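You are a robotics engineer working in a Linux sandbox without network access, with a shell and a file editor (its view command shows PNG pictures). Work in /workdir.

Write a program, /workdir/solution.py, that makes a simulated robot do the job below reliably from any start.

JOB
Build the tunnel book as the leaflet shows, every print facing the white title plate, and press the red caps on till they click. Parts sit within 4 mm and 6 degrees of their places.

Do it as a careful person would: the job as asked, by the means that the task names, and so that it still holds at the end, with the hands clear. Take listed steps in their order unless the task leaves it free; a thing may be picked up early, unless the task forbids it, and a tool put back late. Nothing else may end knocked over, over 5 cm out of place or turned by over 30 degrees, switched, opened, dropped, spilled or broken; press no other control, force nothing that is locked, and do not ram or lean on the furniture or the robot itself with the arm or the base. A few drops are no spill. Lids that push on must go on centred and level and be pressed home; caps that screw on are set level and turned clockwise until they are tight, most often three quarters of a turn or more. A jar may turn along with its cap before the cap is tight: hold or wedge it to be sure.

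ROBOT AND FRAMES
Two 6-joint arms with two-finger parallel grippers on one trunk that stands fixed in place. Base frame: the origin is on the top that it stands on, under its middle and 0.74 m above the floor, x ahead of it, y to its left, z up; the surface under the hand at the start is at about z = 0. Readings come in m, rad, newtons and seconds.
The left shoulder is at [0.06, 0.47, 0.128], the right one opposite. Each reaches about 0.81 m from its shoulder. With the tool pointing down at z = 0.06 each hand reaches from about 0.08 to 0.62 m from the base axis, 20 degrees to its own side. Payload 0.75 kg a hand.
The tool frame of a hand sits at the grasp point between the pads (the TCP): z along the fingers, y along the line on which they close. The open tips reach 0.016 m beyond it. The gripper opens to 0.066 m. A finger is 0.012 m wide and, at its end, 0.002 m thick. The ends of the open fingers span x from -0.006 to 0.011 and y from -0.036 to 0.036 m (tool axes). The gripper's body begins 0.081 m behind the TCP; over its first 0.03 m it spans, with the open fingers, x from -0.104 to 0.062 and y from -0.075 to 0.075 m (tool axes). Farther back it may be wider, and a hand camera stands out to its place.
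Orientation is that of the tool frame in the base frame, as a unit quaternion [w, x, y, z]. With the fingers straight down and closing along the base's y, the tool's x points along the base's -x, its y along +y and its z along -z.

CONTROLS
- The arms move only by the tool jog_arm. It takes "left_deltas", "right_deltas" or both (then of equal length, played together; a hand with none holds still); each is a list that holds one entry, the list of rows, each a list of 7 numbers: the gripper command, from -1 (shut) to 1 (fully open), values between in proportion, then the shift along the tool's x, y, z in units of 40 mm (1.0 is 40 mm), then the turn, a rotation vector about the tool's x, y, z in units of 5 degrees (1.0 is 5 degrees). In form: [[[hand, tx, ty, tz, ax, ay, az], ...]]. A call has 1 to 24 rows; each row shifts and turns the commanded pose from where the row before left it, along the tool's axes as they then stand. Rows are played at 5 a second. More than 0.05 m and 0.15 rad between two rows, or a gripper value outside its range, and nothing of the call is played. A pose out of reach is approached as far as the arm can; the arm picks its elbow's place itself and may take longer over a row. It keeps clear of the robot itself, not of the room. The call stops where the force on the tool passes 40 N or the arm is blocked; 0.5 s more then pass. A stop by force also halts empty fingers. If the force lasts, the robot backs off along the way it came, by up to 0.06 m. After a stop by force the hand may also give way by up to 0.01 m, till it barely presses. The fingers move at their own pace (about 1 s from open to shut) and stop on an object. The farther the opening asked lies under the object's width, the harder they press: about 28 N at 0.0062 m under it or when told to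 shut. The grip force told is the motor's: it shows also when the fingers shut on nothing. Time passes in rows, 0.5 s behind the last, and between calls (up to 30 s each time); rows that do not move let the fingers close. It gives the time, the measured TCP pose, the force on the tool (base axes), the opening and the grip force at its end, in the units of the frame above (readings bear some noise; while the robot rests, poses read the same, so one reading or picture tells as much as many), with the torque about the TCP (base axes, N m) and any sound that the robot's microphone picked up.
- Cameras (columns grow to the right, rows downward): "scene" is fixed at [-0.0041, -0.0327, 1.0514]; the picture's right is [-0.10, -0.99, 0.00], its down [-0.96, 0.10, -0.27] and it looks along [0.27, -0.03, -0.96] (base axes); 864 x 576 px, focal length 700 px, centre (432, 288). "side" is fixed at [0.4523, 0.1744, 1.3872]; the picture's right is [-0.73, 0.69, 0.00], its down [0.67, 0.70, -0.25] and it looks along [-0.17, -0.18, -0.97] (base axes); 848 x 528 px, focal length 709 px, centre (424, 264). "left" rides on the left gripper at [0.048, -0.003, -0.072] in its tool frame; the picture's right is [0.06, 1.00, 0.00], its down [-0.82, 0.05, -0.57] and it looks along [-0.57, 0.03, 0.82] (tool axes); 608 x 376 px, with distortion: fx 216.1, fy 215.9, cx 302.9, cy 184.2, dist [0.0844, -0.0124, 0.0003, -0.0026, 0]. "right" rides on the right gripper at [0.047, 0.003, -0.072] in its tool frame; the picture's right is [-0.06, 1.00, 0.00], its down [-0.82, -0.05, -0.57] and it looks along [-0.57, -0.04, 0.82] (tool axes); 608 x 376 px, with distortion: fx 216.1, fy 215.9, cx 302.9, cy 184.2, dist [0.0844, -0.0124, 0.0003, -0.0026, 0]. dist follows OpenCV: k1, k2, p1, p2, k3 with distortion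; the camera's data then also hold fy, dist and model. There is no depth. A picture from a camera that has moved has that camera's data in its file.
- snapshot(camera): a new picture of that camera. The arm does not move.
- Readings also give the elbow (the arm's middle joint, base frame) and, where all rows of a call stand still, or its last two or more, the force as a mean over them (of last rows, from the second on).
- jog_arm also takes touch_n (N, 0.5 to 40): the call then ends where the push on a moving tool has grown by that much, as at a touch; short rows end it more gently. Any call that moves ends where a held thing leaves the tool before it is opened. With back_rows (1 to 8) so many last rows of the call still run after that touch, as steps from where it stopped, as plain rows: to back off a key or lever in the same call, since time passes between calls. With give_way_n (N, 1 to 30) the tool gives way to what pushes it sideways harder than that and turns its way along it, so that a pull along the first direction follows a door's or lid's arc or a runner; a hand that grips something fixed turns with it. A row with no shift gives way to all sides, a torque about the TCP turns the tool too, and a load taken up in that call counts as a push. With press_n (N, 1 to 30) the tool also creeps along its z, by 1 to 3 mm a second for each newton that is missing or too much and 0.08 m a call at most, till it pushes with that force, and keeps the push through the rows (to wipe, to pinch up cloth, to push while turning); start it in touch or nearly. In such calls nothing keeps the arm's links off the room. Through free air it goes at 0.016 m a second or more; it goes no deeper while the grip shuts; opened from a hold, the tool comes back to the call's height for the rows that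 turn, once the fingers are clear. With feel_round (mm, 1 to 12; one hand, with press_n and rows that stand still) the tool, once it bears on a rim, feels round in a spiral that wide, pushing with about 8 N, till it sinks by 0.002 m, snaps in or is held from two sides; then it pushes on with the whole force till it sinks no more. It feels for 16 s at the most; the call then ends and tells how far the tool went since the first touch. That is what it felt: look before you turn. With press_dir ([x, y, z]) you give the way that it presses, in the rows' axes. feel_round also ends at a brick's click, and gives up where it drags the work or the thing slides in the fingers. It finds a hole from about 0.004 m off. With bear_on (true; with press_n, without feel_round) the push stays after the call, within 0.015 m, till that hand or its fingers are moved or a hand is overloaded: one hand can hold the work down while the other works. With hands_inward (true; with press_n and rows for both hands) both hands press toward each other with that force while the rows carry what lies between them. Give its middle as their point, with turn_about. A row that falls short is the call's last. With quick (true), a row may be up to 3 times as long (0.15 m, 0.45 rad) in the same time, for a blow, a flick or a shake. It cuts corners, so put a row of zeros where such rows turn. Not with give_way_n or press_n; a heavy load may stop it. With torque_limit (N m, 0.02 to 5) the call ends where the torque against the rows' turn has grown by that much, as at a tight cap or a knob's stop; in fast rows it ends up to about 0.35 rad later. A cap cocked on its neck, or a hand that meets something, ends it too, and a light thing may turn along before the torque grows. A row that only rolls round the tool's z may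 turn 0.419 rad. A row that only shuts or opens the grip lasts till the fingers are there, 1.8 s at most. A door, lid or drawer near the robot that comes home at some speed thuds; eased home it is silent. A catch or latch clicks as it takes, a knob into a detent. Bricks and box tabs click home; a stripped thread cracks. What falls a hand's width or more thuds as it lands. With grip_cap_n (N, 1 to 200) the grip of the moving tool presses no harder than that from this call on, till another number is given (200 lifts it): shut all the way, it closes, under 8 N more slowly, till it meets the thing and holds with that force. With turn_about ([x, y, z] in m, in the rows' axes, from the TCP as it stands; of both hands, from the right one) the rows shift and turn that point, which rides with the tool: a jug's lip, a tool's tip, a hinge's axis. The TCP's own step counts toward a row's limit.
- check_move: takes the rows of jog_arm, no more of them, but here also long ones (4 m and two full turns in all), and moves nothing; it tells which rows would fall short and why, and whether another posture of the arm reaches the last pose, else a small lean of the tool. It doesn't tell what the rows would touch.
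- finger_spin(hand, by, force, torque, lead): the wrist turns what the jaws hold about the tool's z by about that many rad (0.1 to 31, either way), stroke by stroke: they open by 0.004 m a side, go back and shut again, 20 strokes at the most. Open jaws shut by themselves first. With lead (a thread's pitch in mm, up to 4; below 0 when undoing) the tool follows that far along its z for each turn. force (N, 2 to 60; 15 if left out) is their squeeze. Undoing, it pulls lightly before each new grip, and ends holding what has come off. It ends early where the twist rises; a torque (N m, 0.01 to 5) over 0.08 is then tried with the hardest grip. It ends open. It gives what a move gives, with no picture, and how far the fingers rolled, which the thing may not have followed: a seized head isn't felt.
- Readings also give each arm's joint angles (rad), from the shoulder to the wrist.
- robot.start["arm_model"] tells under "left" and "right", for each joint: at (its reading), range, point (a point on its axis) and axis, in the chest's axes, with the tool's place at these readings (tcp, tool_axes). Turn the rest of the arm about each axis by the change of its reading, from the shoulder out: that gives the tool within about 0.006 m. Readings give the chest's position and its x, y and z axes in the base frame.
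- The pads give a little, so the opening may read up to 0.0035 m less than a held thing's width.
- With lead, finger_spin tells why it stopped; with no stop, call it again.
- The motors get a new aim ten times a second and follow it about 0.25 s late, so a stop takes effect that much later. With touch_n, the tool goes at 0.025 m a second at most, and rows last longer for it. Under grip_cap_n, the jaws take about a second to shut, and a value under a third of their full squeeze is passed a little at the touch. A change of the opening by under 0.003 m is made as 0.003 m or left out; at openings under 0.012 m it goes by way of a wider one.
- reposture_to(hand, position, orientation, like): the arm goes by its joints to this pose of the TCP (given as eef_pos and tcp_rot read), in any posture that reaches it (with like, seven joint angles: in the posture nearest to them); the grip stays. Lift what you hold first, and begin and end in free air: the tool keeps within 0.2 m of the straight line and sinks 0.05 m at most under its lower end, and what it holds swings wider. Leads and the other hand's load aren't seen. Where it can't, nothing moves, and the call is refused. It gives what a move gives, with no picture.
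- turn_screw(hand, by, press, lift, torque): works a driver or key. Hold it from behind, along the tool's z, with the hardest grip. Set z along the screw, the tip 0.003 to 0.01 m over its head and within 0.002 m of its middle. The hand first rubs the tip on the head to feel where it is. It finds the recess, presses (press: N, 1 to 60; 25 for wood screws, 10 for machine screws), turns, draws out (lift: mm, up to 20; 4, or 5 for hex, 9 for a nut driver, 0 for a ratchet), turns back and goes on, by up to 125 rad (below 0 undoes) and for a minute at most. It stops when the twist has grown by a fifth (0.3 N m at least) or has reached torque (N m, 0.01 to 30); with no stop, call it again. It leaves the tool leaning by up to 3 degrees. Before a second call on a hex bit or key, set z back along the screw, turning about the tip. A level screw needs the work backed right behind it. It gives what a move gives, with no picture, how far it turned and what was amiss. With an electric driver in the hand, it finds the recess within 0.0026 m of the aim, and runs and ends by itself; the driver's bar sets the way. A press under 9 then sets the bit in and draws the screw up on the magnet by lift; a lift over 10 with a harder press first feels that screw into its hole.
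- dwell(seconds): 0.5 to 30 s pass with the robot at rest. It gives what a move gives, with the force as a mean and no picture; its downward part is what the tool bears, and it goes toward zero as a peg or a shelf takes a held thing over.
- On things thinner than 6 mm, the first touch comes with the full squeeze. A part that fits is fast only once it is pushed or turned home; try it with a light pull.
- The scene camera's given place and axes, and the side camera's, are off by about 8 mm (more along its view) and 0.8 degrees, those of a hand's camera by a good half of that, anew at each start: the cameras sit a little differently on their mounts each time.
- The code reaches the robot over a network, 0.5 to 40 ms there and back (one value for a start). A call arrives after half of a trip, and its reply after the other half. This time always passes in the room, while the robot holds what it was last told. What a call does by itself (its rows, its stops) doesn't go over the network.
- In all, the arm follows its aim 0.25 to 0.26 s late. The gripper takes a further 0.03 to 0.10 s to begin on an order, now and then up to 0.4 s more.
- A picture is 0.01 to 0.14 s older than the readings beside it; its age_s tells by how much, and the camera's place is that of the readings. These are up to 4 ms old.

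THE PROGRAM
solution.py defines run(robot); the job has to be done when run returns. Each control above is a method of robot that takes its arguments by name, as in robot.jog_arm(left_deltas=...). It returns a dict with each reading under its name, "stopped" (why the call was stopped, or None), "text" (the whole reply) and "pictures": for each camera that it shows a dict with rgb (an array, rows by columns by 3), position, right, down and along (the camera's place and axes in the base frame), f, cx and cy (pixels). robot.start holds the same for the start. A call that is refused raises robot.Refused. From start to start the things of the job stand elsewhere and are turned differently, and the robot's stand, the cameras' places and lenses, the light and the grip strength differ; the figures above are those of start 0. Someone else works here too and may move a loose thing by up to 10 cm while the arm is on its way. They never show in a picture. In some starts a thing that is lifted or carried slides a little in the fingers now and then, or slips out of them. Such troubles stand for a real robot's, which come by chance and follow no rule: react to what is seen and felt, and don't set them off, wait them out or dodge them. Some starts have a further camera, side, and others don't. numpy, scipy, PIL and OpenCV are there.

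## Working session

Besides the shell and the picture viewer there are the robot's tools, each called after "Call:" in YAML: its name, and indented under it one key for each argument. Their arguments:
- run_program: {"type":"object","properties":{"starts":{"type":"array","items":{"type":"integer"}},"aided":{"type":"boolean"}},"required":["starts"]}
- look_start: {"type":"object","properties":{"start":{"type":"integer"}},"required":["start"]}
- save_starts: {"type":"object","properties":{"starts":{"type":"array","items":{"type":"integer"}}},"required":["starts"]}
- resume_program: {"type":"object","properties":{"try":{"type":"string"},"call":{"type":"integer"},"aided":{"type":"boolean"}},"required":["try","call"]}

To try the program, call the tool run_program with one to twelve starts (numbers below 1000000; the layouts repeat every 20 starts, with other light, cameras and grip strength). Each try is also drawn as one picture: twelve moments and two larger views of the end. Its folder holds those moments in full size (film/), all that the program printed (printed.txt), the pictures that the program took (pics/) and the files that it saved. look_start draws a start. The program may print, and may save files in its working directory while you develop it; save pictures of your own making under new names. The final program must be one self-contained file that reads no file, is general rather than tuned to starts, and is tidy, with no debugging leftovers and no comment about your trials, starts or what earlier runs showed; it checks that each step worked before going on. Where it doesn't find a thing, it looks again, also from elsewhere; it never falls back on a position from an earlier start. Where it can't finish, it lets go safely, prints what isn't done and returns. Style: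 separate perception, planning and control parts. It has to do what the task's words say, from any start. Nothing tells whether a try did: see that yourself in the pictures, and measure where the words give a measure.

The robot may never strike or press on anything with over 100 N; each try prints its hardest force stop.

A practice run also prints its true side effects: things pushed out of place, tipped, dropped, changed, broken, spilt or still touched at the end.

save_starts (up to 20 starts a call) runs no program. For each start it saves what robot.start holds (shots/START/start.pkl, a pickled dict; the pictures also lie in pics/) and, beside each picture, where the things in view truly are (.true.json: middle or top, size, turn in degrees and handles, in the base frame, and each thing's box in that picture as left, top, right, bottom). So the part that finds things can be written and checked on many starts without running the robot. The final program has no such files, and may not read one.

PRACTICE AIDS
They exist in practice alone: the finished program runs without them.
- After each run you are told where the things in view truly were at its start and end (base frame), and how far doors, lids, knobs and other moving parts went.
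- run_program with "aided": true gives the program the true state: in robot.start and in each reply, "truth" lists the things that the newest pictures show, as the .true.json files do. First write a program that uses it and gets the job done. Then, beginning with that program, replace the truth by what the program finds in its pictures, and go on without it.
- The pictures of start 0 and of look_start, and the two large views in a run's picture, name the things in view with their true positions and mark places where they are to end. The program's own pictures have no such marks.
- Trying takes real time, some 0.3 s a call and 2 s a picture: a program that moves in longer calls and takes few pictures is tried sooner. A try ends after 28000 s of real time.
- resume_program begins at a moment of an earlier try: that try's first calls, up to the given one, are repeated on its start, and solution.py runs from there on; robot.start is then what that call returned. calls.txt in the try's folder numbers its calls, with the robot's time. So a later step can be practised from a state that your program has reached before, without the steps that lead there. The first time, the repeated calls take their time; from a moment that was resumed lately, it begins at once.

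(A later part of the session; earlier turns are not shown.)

Call:
run_program:
  starts: [4,7,9,10,11,12,13,14,15,16,17,18]
  aided: true

```text
start 4: the program ran to its end; ended at 1047 s after 673 calls; force stops 0; side effects: none; picture: runs/037_start4/film.png
truly, at the start (base frame, m): black scene card middle [0.275, 0.25, 0.071], turned -90.0 degrees; green scene card middle [0.395, 0.25, 0.071], turned -90.0 degrees; teal scene card middle [0.195, 0.25, 0.071], turned -90.0 degrees; blue scene card middle [0.315, 0.25, 0.071], turned -90.0 degrees; purple scene card middle [0.235, 0.25, 0.071], turned -90.0 degrees; orange scene card middle [0.355, 0.25, 0.071], turned -90.0 degrees; pillar middle [0.205, -0.13, 0.08], turned 90.0 degrees; pillar middle [0.265, -0.13, 0.08], turned 90.0 degrees; pillar middle [0.325, -0.13, 0.08], turned 90.0 degrees; pillar middle [0.385, -0.13, 0.08], turned 90.0 degrees; top rail middle [0.285, -0.252, 0.023], turned -90.0 degrees; top rail middle [0.376, -0.359, 0.023], turned 41.0 degrees; red end cap middle [0.168, -0.22, 0.027], turned -122.0 degrees; red end cap middle [0.109, -0.206, 0.009], turned 86.0 degrees; red end cap middle [0.405, 0.063, 0.027], turned 143.0 degrees; red end cap middle [0.453, 0.021, 0.027], turned -5.0 degrees
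truly, at the end (base frame, m): black scene card middle [0.23, 0.02, 0.077], turned -90.0 degrees; green scene card middle [0.25, 0.019, 0.077], turned -90.0 degrees; teal scene card middle [0.274, 0.02, 0.077], turned -90.0 degrees; blue scene card middle [0.296, 0.019, 0.077], turned -90.0 degrees; purple scene card middle [0.318, 0.02, 0.077], turned -90.0 degrees; orange scene card middle [0.34, 0.02, 0.077], turned -90.0 degrees; pillar middle [0.213, -0.048, 0.086], turned 105.0 degrees; pillar middle [0.357, 0.088, 0.086], turned 44.0 degrees; pillar middle [0.213, 0.087, 0.086], turned 33.0 degrees; pillar middle [0.358, -0.048, 0.086], turned 149.0 degrees; top rail middle [0.285, 0.088, 0.135], turned -90.0 degrees; top rail middle [0.282, -0.049, 0.152], turned 91.0 degrees; red end cap middle [0.168, -0.22, 0.027], turned -122.0 degrees; red end cap middle [0.109, -0.206, 0.009], turned 86.0 degrees; red end cap middle [0.059, -0.134, 0.009], turned -78.0 degrees; red end cap middle [0.102, -0.133, 0.009], turned -5.0 degrees
Stopped: not all rails and caps were found. Not done: rail 2, cap 1, cap 2, cap 3, cap 4, pressing the caps, clearing the hands

start 7: the program ran to its end; ended at 969 s after 695 calls; force stops 0; side effects: none; picture: runs/037_start7/film.png
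truly, at the start (base frame, m): black scene card middle [0.325, 0.25, 0.071], turned -90.0 degrees; green scene card middle [0.445, 0.25, 0.071], turned -90.0 degrees; teal scene card middle [0.245, 0.25, 0.071], turned -90.0 degrees; blue scene card middle [0.365, 0.25, 0.071], turned -90.0 degrees; purple scene card middle [0.285, 0.25, 0.071], turned -90.0 degrees; orange scene card middle [0.405, 0.25, 0.071], turned -90.0 degrees; pillar middle [0.255, -0.13, 0.08], turned 90.0 degrees; pillar middle [0.315, -0.13, 0.08], turned 90.0 degrees; pillar middle [0.375, -0.13, 0.08], turned 90.0 degrees; pillar middle [0.435, -0.13, 0.08], turned 90.0 degrees; top rail middle [0.335, -0.252, 0.023], turned -90.0 degrees; top rail middle [0.335, -0.318, 0.023], turned -90.0 degrees; red end cap middle [0.159, -0.22, 0.009], turned 33.0 degrees; red end cap middle [0.156, -0.198, 0.009], turned 20.0 degrees; red end cap middle [0.481, -0.144, 0.027], turned -52.0 degrees; red end cap middle [0.488, -0.069, 0.027], turned -24.0 degrees
truly, at the end (base frame, m): black scene card middle [0.28, 0.02, 0.077], turned -90.0 degrees; green scene card middle [0.304, 0.02, 0.077], turned -90.0 degrees; teal scene card middle [0.324, 0.02, 0.077], turned -90.0 degrees; blue scene card middle [0.346, 0.02, 0.077], turned -90.0 degrees; purple scene card middle [0.37, 0.02, 0.077], turned -90.0 degrees; orange scene card middle [0.39, 0.02, 0.077], turned -90.0 degrees; pillar middle [0.263, -0.048, 0.086], turned 92.0 degrees; pillar middle [0.407, 0.088, 0.086], turned 45.0 degrees; pillar middle [0.263, 0.088, 0.086], turned 32.0 degrees; pillar middle [0.407, -0.048, 0.086], turned 146.0 degrees; top rail middle [0.334, 0.088, 0.135], turned 90.0 degrees; top rail middle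 [0.335, -0.048, 0.135], turned -90.0 degrees; red end cap middle [0.407, -0.048, 0.148], turned 125.0 degrees; red end cap middle [0.263, -0.048, 0.148], turned -83.0 degrees; red end cap middle [0.267, 0.09, 0.151], turned -130.0 degrees; red end cap middle [0.407, 0.088, 0.15], turned -45.0 degrees

start 9: the program ran to its end; ended at 1111 s after 791 calls; force stops 0; side effects: none; picture: runs/037_start9/film.png
truly, at the start (base frame, m): black scene card middle [0.325, 0.25, 0.071], turned -90.0 degrees; green scene card middle [0.445, 0.25, 0.071], turned -90.0 degrees; teal scene card middle [0.245, 0.25, 0.071], turned -90.0 degrees; blue scene card middle [0.365, 0.25, 0.071], turned -90.0 degrees; purple scene card middle [0.285, 0.25, 0.071], turned -90.0 degrees; orange scene card middle [0.405, 0.25, 0.071], turned -90.0 degrees; pillar middle [0.255, -0.13, 0.08], turned 90.0 degrees; pillar middle [0.315, -0.13, 0.08], turned 90.0 degrees; pillar middle [0.375, -0.13, 0.08], turned 90.0 degrees; pillar middle [0.435, -0.13, 0.08], turned 90.0 degrees; top rail middle [0.466, -0.247, 0.023], turned 84.0 degrees; top rail middle [0.427, -0.341, 0.023], turned -104.0 degrees; red end cap middle [0.161, -0.171, 0.009], turned 84.0 degrees; red end cap middle [0.255, -0.236, 0.027], turned -34.0 degrees; red end cap middle [0.497, -0.171, 0.027], turned -69.0 degrees; red end cap middle [0.502, -0.086, 0.027], turned -26.0 degrees
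truly, at the end (base frame, m): black scene card middle [0.278, 0.02, 0.077], turned -90.0 degrees; green scene card middle [0.302, 0.02, 0.077], turned -90.0 degrees; teal scene card middle [0.324, 0.02, 0.077], turned -90.0 degrees; blue scene card middle [0.346, 0.021, 0.077], turned -90.0 degrees; purple scene card middle [0.37, 0.021, 0.077], turned -90.0 degrees; orange scene card middle [0.39, 0.021, 0.077], turned -90.0 degrees; pillar middle [0.263, -0.047, 0.086], turned 91.0 degrees; pillar middle [0.407, 0.089, 0.086], turned 58.0 degrees; pillar middle [0.263, 0.088, 0.086], turned 33.0 degrees; pillar middle [0.407, -0.047, 0.086], turned 147.0 degrees; top rail middle [0.335, 0.089, 0.135], turned -90.0 degrees; top rail middle [0.334, -0.048, 0.135], turned -90.0 degrees; red end cap middle [0.407, 0.089, 0.148], turned -16.0 degrees; red end cap middle [0.407, -0.047, 0.148], turned 88.0 degrees; red end cap middle [0.263, 0.088, 0.148], turned -96.0 degrees; red end cap middle [0.263, -0.047, 0.148], turned 133.0 degrees

start 10: the program ran to its end; ended at 1225 s after 673 calls; force stops 0; side effects: none; picture: runs/037_start10/film.png
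truly, at the start (base frame, m): black scene card middle [0.275, 0.2, 0.071], turned -90.0 degrees; green scene card middle [0.395, 0.2, 0.071], turned -90.0 degrees; teal scene card middle [0.195, 0.2, 0.071], turned -90.0 degrees; blue scene card middle [0.315, 0.2, 0.071], turned -90.0 degrees; purple scene card middle [0.235, 0.2, 0.071], turned -90.0 degrees; orange scene card middle [0.355, 0.2, 0.071], turned -90.0 degrees; pillar middle [0.205, -0.18, 0.08], turned 90.0 degrees; pillar middle [0.265, -0.18, 0.08], turned 90.0 degrees; pillar middle [0.325, -0.18, 0.08], turned 90.0 degrees; pillar middle [0.385, -0.18, 0.08], turned 90.0 degrees; top rail middle [0.356, -0.301, 0.023], turned 105.0 degrees; top rail middle [0.285, -0.368, 0.023], turned -90.0 degrees; red end cap middle [0.177, -0.289, 0.027], turned 149.0 degrees; red end cap middle [0.117, -0.235, 0.009], turned -83.0 degrees; red end cap middle [0.431, -0.064, 0.027], turned -45.0 degrees; red end cap middle [0.442, -0.014, 0.027], turned -79.0 degrees
truly, at the end (base frame, m): black scene card middle [0.23, -0.031, 0.077], turned -90.0 degrees; green scene card middle [0.252, -0.03, 0.077], turned -90.0 degrees; teal scene card middle [0.276, -0.031, 0.077], turned -90.0 degrees; blue scene card middle [0.296, -0.031, 0.077], turned -90.0 degrees; purple scene card middle [0.318, -0.031, 0.077], turned -90.0 degrees; orange scene card middle [0.34, -0.031, 0.077], turned -90.0 degrees; pillar middle [0.212, -0.098, 0.086], turned 108.0 degrees; pillar middle [0.358, 0.038, 0.086], turned 60.0 degrees; pillar middle [0.213, 0.038, 0.086], turned 17.0 degrees; pillar middle [0.353, -0.095, 0.086], turned 146.0 degrees; top rail middle [0.356, -0.301, 0.023], turned 105.0 degrees; top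 rail middle [0.393, -0.189, 0.041], turned 24.0 degrees; red end cap middle [0.177, -0.289, 0.027], turned 149.0 degrees; red end cap middle [0.117, -0.235, 0.009], turned -83.0 degrees; red end cap middle [0.1, -0.131, 0.009], turned -4.0 degrees; red end cap middle [0.059, -0.131, 0.009], turned 121.0 degrees
Stopped: not all rails and caps were found. Not done: rail 1, rail 2, cap 1, cap 2, cap 3, cap 4, pressing the caps, clearing the hands

start 11: the program ran to its end; ended at 950 s after 656 calls; force stops 0; side effects: none; picture: runs/037_start11/film.png
truly, at the start (base frame, m): black scene card middle [0.325, 0.25, 0.071], turned -90.0 degrees; green scene card middle [0.445, 0.25, 0.071], turned -90.0 degrees; teal scene card middle [0.245, 0.25, 0.071], turned -90.0 degrees; blue scene card middle [0.365, 0.25, 0.071], turned -90.0 degrees; purple scene card middle [0.285, 0.25, 0.071], turned -90.0 degrees; orange scene card middle [0.405, 0.25, 0.071], turned -90.0 degrees; pillar middle [0.255, -0.13, 0.08], turned 90.0 degrees; pillar middle [0.315, -0.13, 0.08], turned 90.0 degrees; pillar middle [0.375, -0.13, 0.08], turned 90.0 degrees; pillar middle [0.435, -0.13, 0.08], turned 90.0 degrees; top rail middle [0.335, -0.252, 0.023], turned -90.0 degrees; top rail middle [0.403, -0.349, 0.023], turned -104.0 degrees; red end cap middle [0.185, -0.156, 0.009], turned 81.0 degrees; red end cap middle [0.177, -0.198, 0.009], turned 20.0 degrees; red end cap middle [0.375, -0.192, 0.027], turned 90.0 degrees; red end cap middle [0.494, -0.121, 0.027], turned 167.0 degrees
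truly, at the end (base frame, m): black scene card middle [0.28, 0.021, 0.077], turned -90.0 degrees; green scene card middle [0.302, 0.02, 0.077], turned -90.0 degrees; teal scene card middle [0.325, 0.021, 0.077], turned -90.0 degrees; blue scene card middle [0.346, 0.02, 0.077], turned -90.0 degrees; purple scene card middle [0.368, 0.02, 0.077], turned -90.0 degrees; orange scene card middle [0.39, 0.02, 0.077], turned -90.0 degrees; pillar middle [0.262, -0.048, 0.086], turned 91.0 degrees; pillar middle [0.407, 0.088, 0.086], turned 59.0 degrees; pillar middle [0.263, 0.088, 0.086], turned 31.0 degrees; pillar middle [0.407, -0.048, 0.086], turned 148.0 degrees; top rail middle [0.335, 0.088, 0.135], turned 90.0 degrees; top rail middle [0.335, -0.048, 0.135], turned -90.0 degrees; red end cap middle [0.262, 0.088, 0.15], turned 96.0 degrees; red end cap middle [0.241, 0.122, 0.027], turned -159.0 degrees; red end cap middle [0.407, 0.088, 0.15], turned -31.0 degrees; red end cap middle [0.408, -0.048, 0.15], turned -25.0 degrees
Stopped: no cap can be brought to its seat. Not done: cap 4, pressing the caps, clearing the hands

start 12: the program ran to its end; ended at 679 s after 460 calls; force stops 0; side effects: none; picture: runs/037_start12/film.png
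truly, at the start (base frame, m): black scene card middle [0.325, 0.25, 0.071], turned -90.0 degrees; green scene card middle [0.445, 0.25, 0.071], turned -90.0 degrees; teal scene card middle [0.245, 0.25, 0.071], turned -90.0 degrees; blue scene card middle [0.365, 0.25, 0.071], turned -90.0 degrees; purple scene card middle [0.285, 0.25, 0.071], turned -90.0 degrees; orange scene card middle [0.405, 0.25, 0.071], turned -90.0 degrees; pillar middle [0.255, -0.13, 0.08], turned 90.0 degrees; pillar middle [0.315, -0.13, 0.08], turned 90.0 degrees; pillar middle [0.375, -0.13, 0.08], turned 90.0 degrees; pillar middle [0.435, -0.13, 0.08], turned 90.0 degrees; top rail middle [0.335, -0.252, 0.023], turned -90.0 degrees; top rail middle [0.403, -0.364, 0.021], turned 102.0 degrees; red end cap middle [0.357, -0.212, 0.027], turned -100.0 degrees; red end cap middle [0.156, -0.204, 0.009], turned 63.0 degrees; red end cap middle [0.47, -0.123, 0.027], turned 15.0 degrees; red end cap middle [0.505, -0.192, 0.027], turned -175.0 degrees
truly, at the end (base frame, m): black scene card middle [0.28, 0.021, 0.077], turned -90.0 degrees; green scene card middle [0.304, 0.021, 0.077], turned -90.0 degrees; teal scene card middle [0.326, 0.02, 0.077], turned -90.0 degrees; blue scene card middle [0.348, 0.02, 0.077], turned -90.0 degrees; purple scene card middle [0.367, 0.02, 0.077], turned -90.0 degrees; orange scene card middle [0.389, 0.02, 0.077], turned -90.0 degrees; pillar middle [0.263, -0.048, 0.086], turned 92.0 degrees; pillar middle [0.406, 0.089, 0.086], turned 33.0 degrees; pillar middle [0.262, 0.088, 0.086], turned 34.0 degrees; pillar middle [0.407, -0.047, 0.086], turned 148.0 degrees; top rail middle [0.335, -0.252, 0.023], turned -90.0 degrees; top rail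 middle [0.404, -0.381, 0.005], turned -90.0 degrees; red end cap middle [0.357, -0.212, 0.027], turned -100.0 degrees; red end cap middle [0.108, -0.133, 0.009], turned -106.0 degrees; red end cap middle [0.149, -0.132, 0.009], turned -64.0 degrees; red end cap middle [0.505, -0.192, 0.027], turned -175.0 degrees
Stopped: no rail can be brought to its seat. Not done: rail 1, rail 2, cap 1, cap 2, cap 3, cap 4, pressing the caps, clearing the hands

start 13: the program ran to its end; ended at 935 s after 653 calls; force stops 0; side effects: none; picture: runs/037_start13/film.png
truly, at the start (base frame, m): black scene card middle [0.325, 0.25, 0.071], turned -90.0 degrees; green scene card middle [0.445, 0.25, 0.071], turned -90.0 degrees; teal scene card middle [0.245, 0.25, 0.071], turned -90.0 degrees; blue scene card middle [0.365, 0.25, 0.071], turned -90.0 degrees; purple scene card middle [0.285, 0.25, 0.071], turned -90.0 degrees; orange scene card middle [0.405, 0.25, 0.071], turned -90.0 degrees; pillar middle [0.255, -0.13, 0.08], turned 90.0 degrees; pillar middle [0.315, -0.13, 0.08], turned 90.0 degrees; pillar middle [0.375, -0.13, 0.08], turned 90.0 degrees; pillar middle [0.435, -0.13, 0.08], turned 90.0 degrees; top rail middle [0.335, -0.252, 0.023], turned -90.0 degrees; top rail middle [0.373, -0.358, 0.023], turned 121.0 degrees; red end cap middle [0.175, -0.208, 0.009], turned 94.0 degrees; red end cap middle [0.171, -0.154, 0.009], turned 43.0 degrees; red end cap middle [0.492, -0.086, 0.027], turned 52.0 degrees; red end cap middle [0.435, -0.192, 0.027], turned 90.0 degrees
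truly, at the end (base frame, m): black scene card middle [0.279, 0.02, 0.077], turned -90.0 degrees; green scene card middle [0.301, 0.021, 0.077], turned -90.0 degrees; teal scene card middle [0.323, 0.021, 0.077], turned -90.0 degrees; blue scene card middle [0.345, 0.02, 0.077], turned -90.0 degrees; purple scene card middle [0.369, 0.02, 0.077], turned -90.0 degrees; orange scene card middle [0.389, 0.02, 0.077], turned -90.0 degrees; pillar middle [0.262, -0.048, 0.086], turned 93.0 degrees; pillar middle [0.406, 0.088, 0.086], turned 88.0 degrees; pillar middle [0.262, 0.089, 0.086], turned 32.0 degrees; pillar middle [0.406, -0.047, 0.086], turned 148.0 degrees; top rail middle [0.335, 0.089, 0.135], turned 90.0 degrees; top rail middle [0.335, -0.048, 0.135], turned -90.0 degrees; red end cap middle [0.262, 0.089, 0.148], turned -46.0 degrees; red end cap middle [0.406, -0.047, 0.148], turned -156.0 degrees; red end cap middle [0.262, -0.048, 0.148], turned -168.0 degrees; red end cap middle [0.406, 0.088, 0.148], turned -39.0 degrees

start 14: the program ran to its end; ended at 1063 s after 688 calls; force stops 0; side effects: none; picture: runs/037_start14/film.png
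truly, at the start (base frame, m): black scene card middle [0.275, 0.25, 0.071], turned -90.0 degrees; green scene card middle [0.395, 0.25, 0.071], turned -90.0 degrees; teal scene card middle [0.195, 0.25, 0.071], turned -90.0 degrees; blue scene card middle [0.315, 0.25, 0.071], turned -90.0 degrees; purple scene card middle [0.235, 0.25, 0.071], turned -90.0 degrees; orange scene card middle [0.355, 0.25, 0.071], turned -90.0 degrees; pillar middle [0.205, -0.13, 0.08], turned 90.0 degrees; pillar middle [0.265, -0.13, 0.08], turned 90.0 degrees; pillar middle [0.325, -0.13, 0.08], turned 90.0 degrees; pillar middle [0.385, -0.13, 0.08], turned 90.0 degrees; top rail middle [0.387, -0.226, 0.023], turned -93.0 degrees; top rail middle [0.288, -0.37, 0.02], turned -43.0 degrees; red end cap middle [0.223, -0.222, 0.027], turned -98.0 degrees; red end cap middle [0.103, -0.151, 0.009], turned 180.0 degrees; red end cap middle [0.468, -0.108, 0.027], turned 111.0 degrees; red end cap middle [0.415, -0.087, 0.027], turned 159.0 degrees
truly, at the end (base frame, m): black scene card middle [0.231, 0.02, 0.077], turned -90.0 degrees; green scene card middle [0.253, 0.021, 0.077], turned -90.0 degrees; teal scene card middle [0.274, 0.021, 0.077], turned -90.0 degrees; blue scene card middle [0.295, 0.02, 0.077], turned -90.0 degrees; purple scene card middle [0.317, 0.02, 0.077], turned -90.0 degrees; orange scene card middle [0.339, 0.02, 0.077], turned -90.0 degrees; pillar middle [0.212, -0.048, 0.086], turned 105.0 degrees; pillar middle [0.356, 0.089, 0.086], turned 55.0 degrees; pillar middle [0.212, 0.088, 0.086], turned 31.0 degrees; pillar middle [0.356, -0.048, 0.086], turned 149.0 degrees; top rail middle [0.285, -0.048, 0.135], turned -90.0 degrees; top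 rail middle [0.284, 0.088, 0.135], turned -90.0 degrees; red end cap middle [0.356, 0.089, 0.148], turned 60.0 degrees; red end cap middle [0.212, 0.088, 0.148], turned 40.0 degrees; red end cap middle [0.356, -0.048, 0.148], turned 12.0 degrees; red end cap middle [0.212, -0.048, 0.148], turned 98.0 degrees

start 15: the program ran to its end; ended at 897 s after 642 calls; force stops 0; side effects: none; picture: runs/037_start15/film.png
truly, at the start (base frame, m): black scene card middle [0.325, 0.15, 0.071], turned -90.0 degrees; green scene card middle [0.445, 0.15, 0.071], turned -90.0 degrees; teal scene card middle [0.245, 0.15, 0.071], turned -90.0 degrees; blue scene card middle [0.365, 0.15, 0.071], turned -90.0 degrees; purple scene card middle [0.285, 0.15, 0.071], turned -90.0 degrees; orange scene card middle [0.405, 0.15, 0.071], turned -90.0 degrees; pillar middle [0.255, -0.23, 0.08], turned 90.0 degrees; pillar middle [0.315, -0.23, 0.08], turned 90.0 degrees; pillar middle [0.375, -0.23, 0.08], turned 90.0 degrees; pillar middle [0.435, -0.23, 0.08], turned 90.0 degrees; top rail middle [0.335, -0.352, 0.023], turned -90.0 degrees; top rail middle [0.335, -0.418, 0.023], turned -90.0 degrees; red end cap middle [0.245, -0.304, 0.027], turned 100.0 degrees; red end cap middle [0.174, -0.26, 0.009], turned -34.0 degrees; red end cap middle [0.509, -0.219, 0.027], turned 149.0 degrees; red end cap middle [0.477, -0.297, 0.027], turned 169.0 degrees
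truly, at the end (base frame, m): black scene card middle [0.279, -0.079, 0.077], turned -90.0 degrees; green scene card middle [0.3, -0.079, 0.077], turned -90.0 degrees; teal scene card middle [0.324, -0.079, 0.077], turned -90.0 degrees; blue scene card middle [0.346, -0.08, 0.077], turned -90.0 degrees; purple scene card middle [0.368, -0.08, 0.077], turned -90.0 degrees; orange scene card middle [0.39, -0.08, 0.077], turned -90.0 degrees; pillar middle [0.263, -0.148, 0.086], turned 104.0 degrees; pillar middle [0.407, -0.012, 0.086], turned 33.0 degrees; pillar middle [0.262, -0.011, 0.086], turned 32.0 degrees; pillar middle [0.407, -0.148, 0.086], turned 165.0 degrees; top rail middle [0.335, -0.148, 0.135], turned -90.0 degrees; top rail middle [0.335, -0.011, 0.135], turned 90.0 degrees; red end cap middle [0.407, -0.148, 0.148], turned 105.0 degrees; red end cap middle [0.263, -0.148, 0.148], turned 25.0 degrees; red end cap middle [0.262, -0.011, 0.148], turned 128.0 degrees; red end cap middle [0.407, -0.012, 0.148], turned -51.0 degrees

start 16: the program ran to its end; ended at 405 s after 200 calls; force stops 0; side effects: none; picture: runs/037_start16/film.png
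truly, at the start (base frame, m): black scene card middle [0.275, 0.25, 0.071], turned -90.0 degrees; green scene card middle [0.395, 0.25, 0.071], turned -90.0 degrees; teal scene card middle [0.195, 0.25, 0.071], turned -90.0 degrees; blue scene card middle [0.315, 0.25, 0.071], turned -90.0 degrees; purple scene card middle [0.235, 0.25, 0.071], turned -90.0 degrees; orange scene card middle [0.355, 0.25, 0.071], turned -90.0 degrees; pillar middle [0.205, -0.13, 0.08], turned 90.0 degrees; pillar middle [0.265, -0.13, 0.08], turned 90.0 degrees; pillar middle [0.325, -0.13, 0.08], turned 90.0 degrees; pillar middle [0.385, -0.13, 0.08], turned 90.0 degrees; top rail middle [0.285, -0.252, 0.023], turned -90.0 degrees; top rail middle [0.285, -0.318, 0.023], turned -90.0 degrees; red end cap middle [0.185, -0.21, 0.027], turned 14.0 degrees; red end cap middle [0.145, -0.217, 0.009], turned -143.0 degrees; red end cap middle [0.325, -0.192, 0.027], turned 90.0 degrees; red end cap middle [0.413, 0.012, 0.027], turned -82.0 degrees
truly, at the end (base frame, m): black scene card middle [0.275, 0.25, 0.071], turned -90.0 degrees; green scene card middle [0.395, 0.25, 0.071], turned -90.0 degrees; teal scene card middle [0.195, 0.25, 0.071], turned -90.0 degrees; blue scene card middle [0.315, 0.25, 0.071], turned -90.0 degrees; purple scene card middle [0.235, 0.25, 0.071], turned -90.0 degrees; orange scene card middle [0.355, 0.25, 0.071], turned -90.0 degrees; pillar middle [0.205, -0.13, 0.08], turned 90.0 degrees; pillar middle [0.265, -0.13, 0.08], turned 90.0 degrees; pillar middle [0.325, -0.13, 0.08], turned 90.0 degrees; pillar middle [0.385, -0.13, 0.08], turned 90.0 degrees; top rail middle [0.1, 0.056, 0.005], turned 0.0 degrees; top rail middle [0.285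, -0.318, 0.023], turned -90.0 degrees; red end cap middle [0.185, -0.21, 0.027], turned 14.0 degrees; red end cap middle [0.145, -0.217, 0.009], turned -143.0 degrees; red end cap middle [0.325, -0.192, 0.027], turned 90.0 degrees; red end cap middle [0.102, -0.132, 0.009], turned -103.0 degrees
Stopped: a cap isn't where it was. Not done: laying out rails and caps, the orange card, the purple card, the blue card, the teal card, the green card, the black card, pillar 1, pillar 2, pillar 3, pillar 4, rail 1, rail 2, cap 1, cap 2, cap 3, cap 4, pressing the caps, clearing the hands

start 17: the program ran to its end; ended at 1103 s after 741 calls; force stops 0; side effects: none; picture: runs/037_start17/film.png
truly, at the start (base frame, m): black scene card middle [0.325, 0.25, 0.071], turned -90.0 degrees; green scene card middle [0.445, 0.25, 0.071], turned -90.0 degrees; teal scene card middle [0.245, 0.25, 0.071], turned -90.0 degrees; blue scene card middle [0.365, 0.25, 0.071], turned -90.0 degrees; purple scene card middle [0.285, 0.25, 0.071], turned -90.0 degrees; orange scene card middle [0.405, 0.25, 0.071], turned -90.0 degrees; pillar middle [0.255, -0.13, 0.08], turned 90.0 degrees; pillar middle [0.315, -0.13, 0.08], turned 90.0 degrees; pillar middle [0.375, -0.13, 0.08], turned 90.0 degrees; pillar middle [0.435, -0.13, 0.08], turned 90.0 degrees; top rail middle [0.468, -0.301, 0.023], turned 173.0 degrees; top rail middle [0.33, -0.368, 0.021], turned -40.0 degrees; red end cap middle [0.151, -0.224, 0.009], turned 76.0 degrees; red end cap middle [0.187, -0.182, 0.009], turned 26.0 degrees; red end cap middle [0.509, -0.187, 0.027], turned -28.0 degrees; red end cap middle [0.504, -0.151, 0.027], turned -80.0 degrees
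truly, at the end (base frame, m): black scene card middle [0.28, 0.019, 0.077], turned -90.0 degrees; green scene card middle [0.301, 0.021, 0.077], turned -90.0 degrees; teal scene card middle [0.324, 0.02, 0.077], turned -90.0 degrees; blue scene card middle [0.346, 0.019, 0.077], turned -90.0 degrees; purple scene card middle [0.368, 0.02, 0.077], turned -90.0 degrees; orange scene card middle [0.39, 0.02, 0.077], turned -90.0 degrees; pillar middle [0.263, -0.048, 0.086], turned 92.0 degrees; pillar middle [0.407, 0.089, 0.086], turned 34.0 degrees; pillar middle [0.262, 0.088, 0.086], turned 32.0 degrees; pillar middle [0.407, -0.048, 0.086], turned 144.0 degrees; top rail middle [0.334, -0.049, 0.135], turned 90.0 degrees; top rail middle [0.335, 0.088, 0.135], turned 90.0 degrees; red end cap middle [0.262, 0.088, 0.148], turned -174.0 degrees; red end cap middle [0.263, -0.048, 0.148], turned 88.0 degrees; red end cap middle [0.407, -0.048, 0.148], turned 155.0 degrees; red end cap middle [0.407, 0.088, 0.148], turned -79.0 degrees

start 18: the program ran to its end; ended at 920 s after 615 calls; force stops 0; side effects: none; picture: runs/037_start18/film.png
truly, at the start (base frame, m): black scene card middle [0.325, 0.25, 0.071], turned -90.0 degrees; green scene card middle [0.445, 0.25, 0.071], turned -90.0 degrees; teal scene card middle [0.245, 0.25, 0.071], turned -90.0 degrees; blue scene card middle [0.365, 0.25, 0.071], turned -90.0 degrees; purple scene card middle [0.285, 0.25, 0.071], turned -90.0 degrees; orange scene card middle [0.405, 0.25, 0.071], turned -90.0 degrees; pillar middle [0.255, -0.13, 0.08], turned 90.0 degrees; pillar middle [0.315, -0.13, 0.08], turned 90.0 degrees; pillar middle [0.375, -0.13, 0.08], turned 90.0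 degrees; pillar middle [0.435, -0.13, 0.08], turned 90.0 degrees; top rail middle [0.335, -0.252, 0.023], turned -90.0 degrees; top rail middle [0.4, -0.347, 0.023], turned -54.0 degrees; red end cap middle [0.19, -0.155, 0.009], turned -148.0 degrees; red end cap middle [0.15, -0.206, 0.009], turned -92.0 degrees; red end cap middle [0.485, -0.164, 0.027], turned 75.0 degrees; red end cap middle [0.496, -0.094, 0.027], turned -87.0 degrees
truly, at the end (base frame, m): black scene card middle [0.279, 0.02, 0.077], turned -90.0 degrees; green scene card middle [0.304, 0.021, 0.077], turned -90.0 degrees; teal scene card middle [0.324, 0.021, 0.077], turned -90.0 degrees; blue scene card middle [0.346, 0.02, 0.077], turned -90.0 degrees; purple scene card middle [0.368, 0.02, 0.077], turned -90.0 degrees; orange scene card middle [0.391, 0.02, 0.077], turned -90.0 degrees; pillar middle [0.263, -0.047, 0.086], turned 91.0 degrees; pillar middle [0.406, 0.089, 0.086], turned 88.0 degrees; pillar middle [0.262, 0.089, 0.086], turned 32.0 degrees; pillar middle [0.406, -0.047, 0.086], turned 148.0 degrees; top rail middle [0.334, 0.088, 0.135], turned 90.0 degrees; top rail middle [0.335, -0.047, 0.135], turned -90.0 degrees; red end cap middle [0.19, -0.155, 0.009], turned -148.0 degrees; red end cap middle [0.406, -0.047, 0.148], turned 6.0 degrees; red end cap middle [0.406, 0.089, 0.15], turned 15.0 degrees; red end cap middle [0.262, 0.089, 0.15], turned -128.0 degrees
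Stopped: no cap can be brought to its seat. Not done: cap 4, pressing the caps, clearing the hands
```

```bash
cd /workdir && ls runs | tail -20 && wc -l src/* && cat dev/j.sh && cat dev/sum.sh && cat dev/ck.py
```

```text
028_start8
029_start0
030_start0
031_start2
032_start6
033_start2
034_start2
035_start2
037_start10
037_start11
037_start12
037_start13
037_start14
037_start15
037_start16
037_start17
037_start18
037_start4
037_start7
037_start9
   175 src/a_head.py
   425 src/b_vision.py
   272 src/c_parts.py
   401 src/d_plan.py
   209 src/e_control.py
   583 src/f_job.py
  2065 total
#!/bin/bash
# usage: j.sh [STOP] [checkpoint]
cd /workdir; RESUME=$2 dev/build.sh src/a_head.py src/b_vision.py src/c_parts.py src/d_plan.py src/e_control.py src/f_job.py
echo "STOP = ${1:-None}" >> solution.py
#!/bin/bash
# summary of the last N runs
cd /workdir; for d in $(ls -d runs/* | tail -${1:-1}); do echo "== $d $(grep -c STEP $d/dbg.txt) steps; last: $(grep STEP $d/dbg.txt | tail -1) | $(tail -n 3 $d/printed.txt | head -c 150 | tr '\n' ' ')"; grep -E "TROUBLE|LOST|Error|refused|felt" $d/dbg.txt | cut -c1-130 | head -${2:-8}; done
exec(open('/workdir/dev/lib.py').read())
for _f in ('e_control','f_job'):
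    exec(compile(open(f'/workdir/src/{_f}.py').read(), _f, 'exec'))
def dbg(*a): print(*a)
def keep(*a,**k): pass
class _U(pickle.Unpickler):
    def persistent_load(s,k): return None if k=='robot' else globals()[k[6:]]
def load(run,name):
    run=sorted(glob.glob(f"/workdir/runs/{run}*"))[0]
    return _U(open(f'{run}/ck_{name}.pkl','rb')).load()[1]
def show(run,ns,cols=2,scale=1.5,crop=None,out='a',gamma=0.8):
    ims=[]
    for n in ns:
        v=kept(run,n); c=Canvas(v,scale,crop,gamma)
        if 'part' in v.more:
            P=v.more['part']; c.dots(P(OUTLINES[v.more['kind']](P.inverse()(v.pose.p)).points),r=1 if scale>2 else 0)
        ims.append(c.im)
    mont(ims,cols,f'/workdir/v/{out}.png',1.0,ns)
def origin(k):
    k%=20
    return np.array([0.335-0.05*(k in (4,10,14,16)), -0.03+(-0.05 if k in (2,15) else 0 if k in (0,10,19) else 0.05),0])
_L={}
def truth(run,n,name):
    run=sorted(glob.glob(f"/workdir/runs/{run}*"))[0]
    if run not in _L: _L[run]=pickle.load(open(run+'/log.pkl','rb'))
    d=_L[run]; k=int(run.split('start')[1])
    return [(np.round((np.array(t['centre'])-origin(k))*1e3).astype(int).tolist(),t.get('tilt',0),t.get('yaw')) for t in d['log'][n-1-d['base']]['out'].get('truth',[]) if name in t['name']]
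def reply(run,n):
    truth(run,n,'x'); d=_L[sorted(glob.glob(f"/workdir/runs/{run}*"))[0]]; return d['log'][n-1-d['base']]['out']
```

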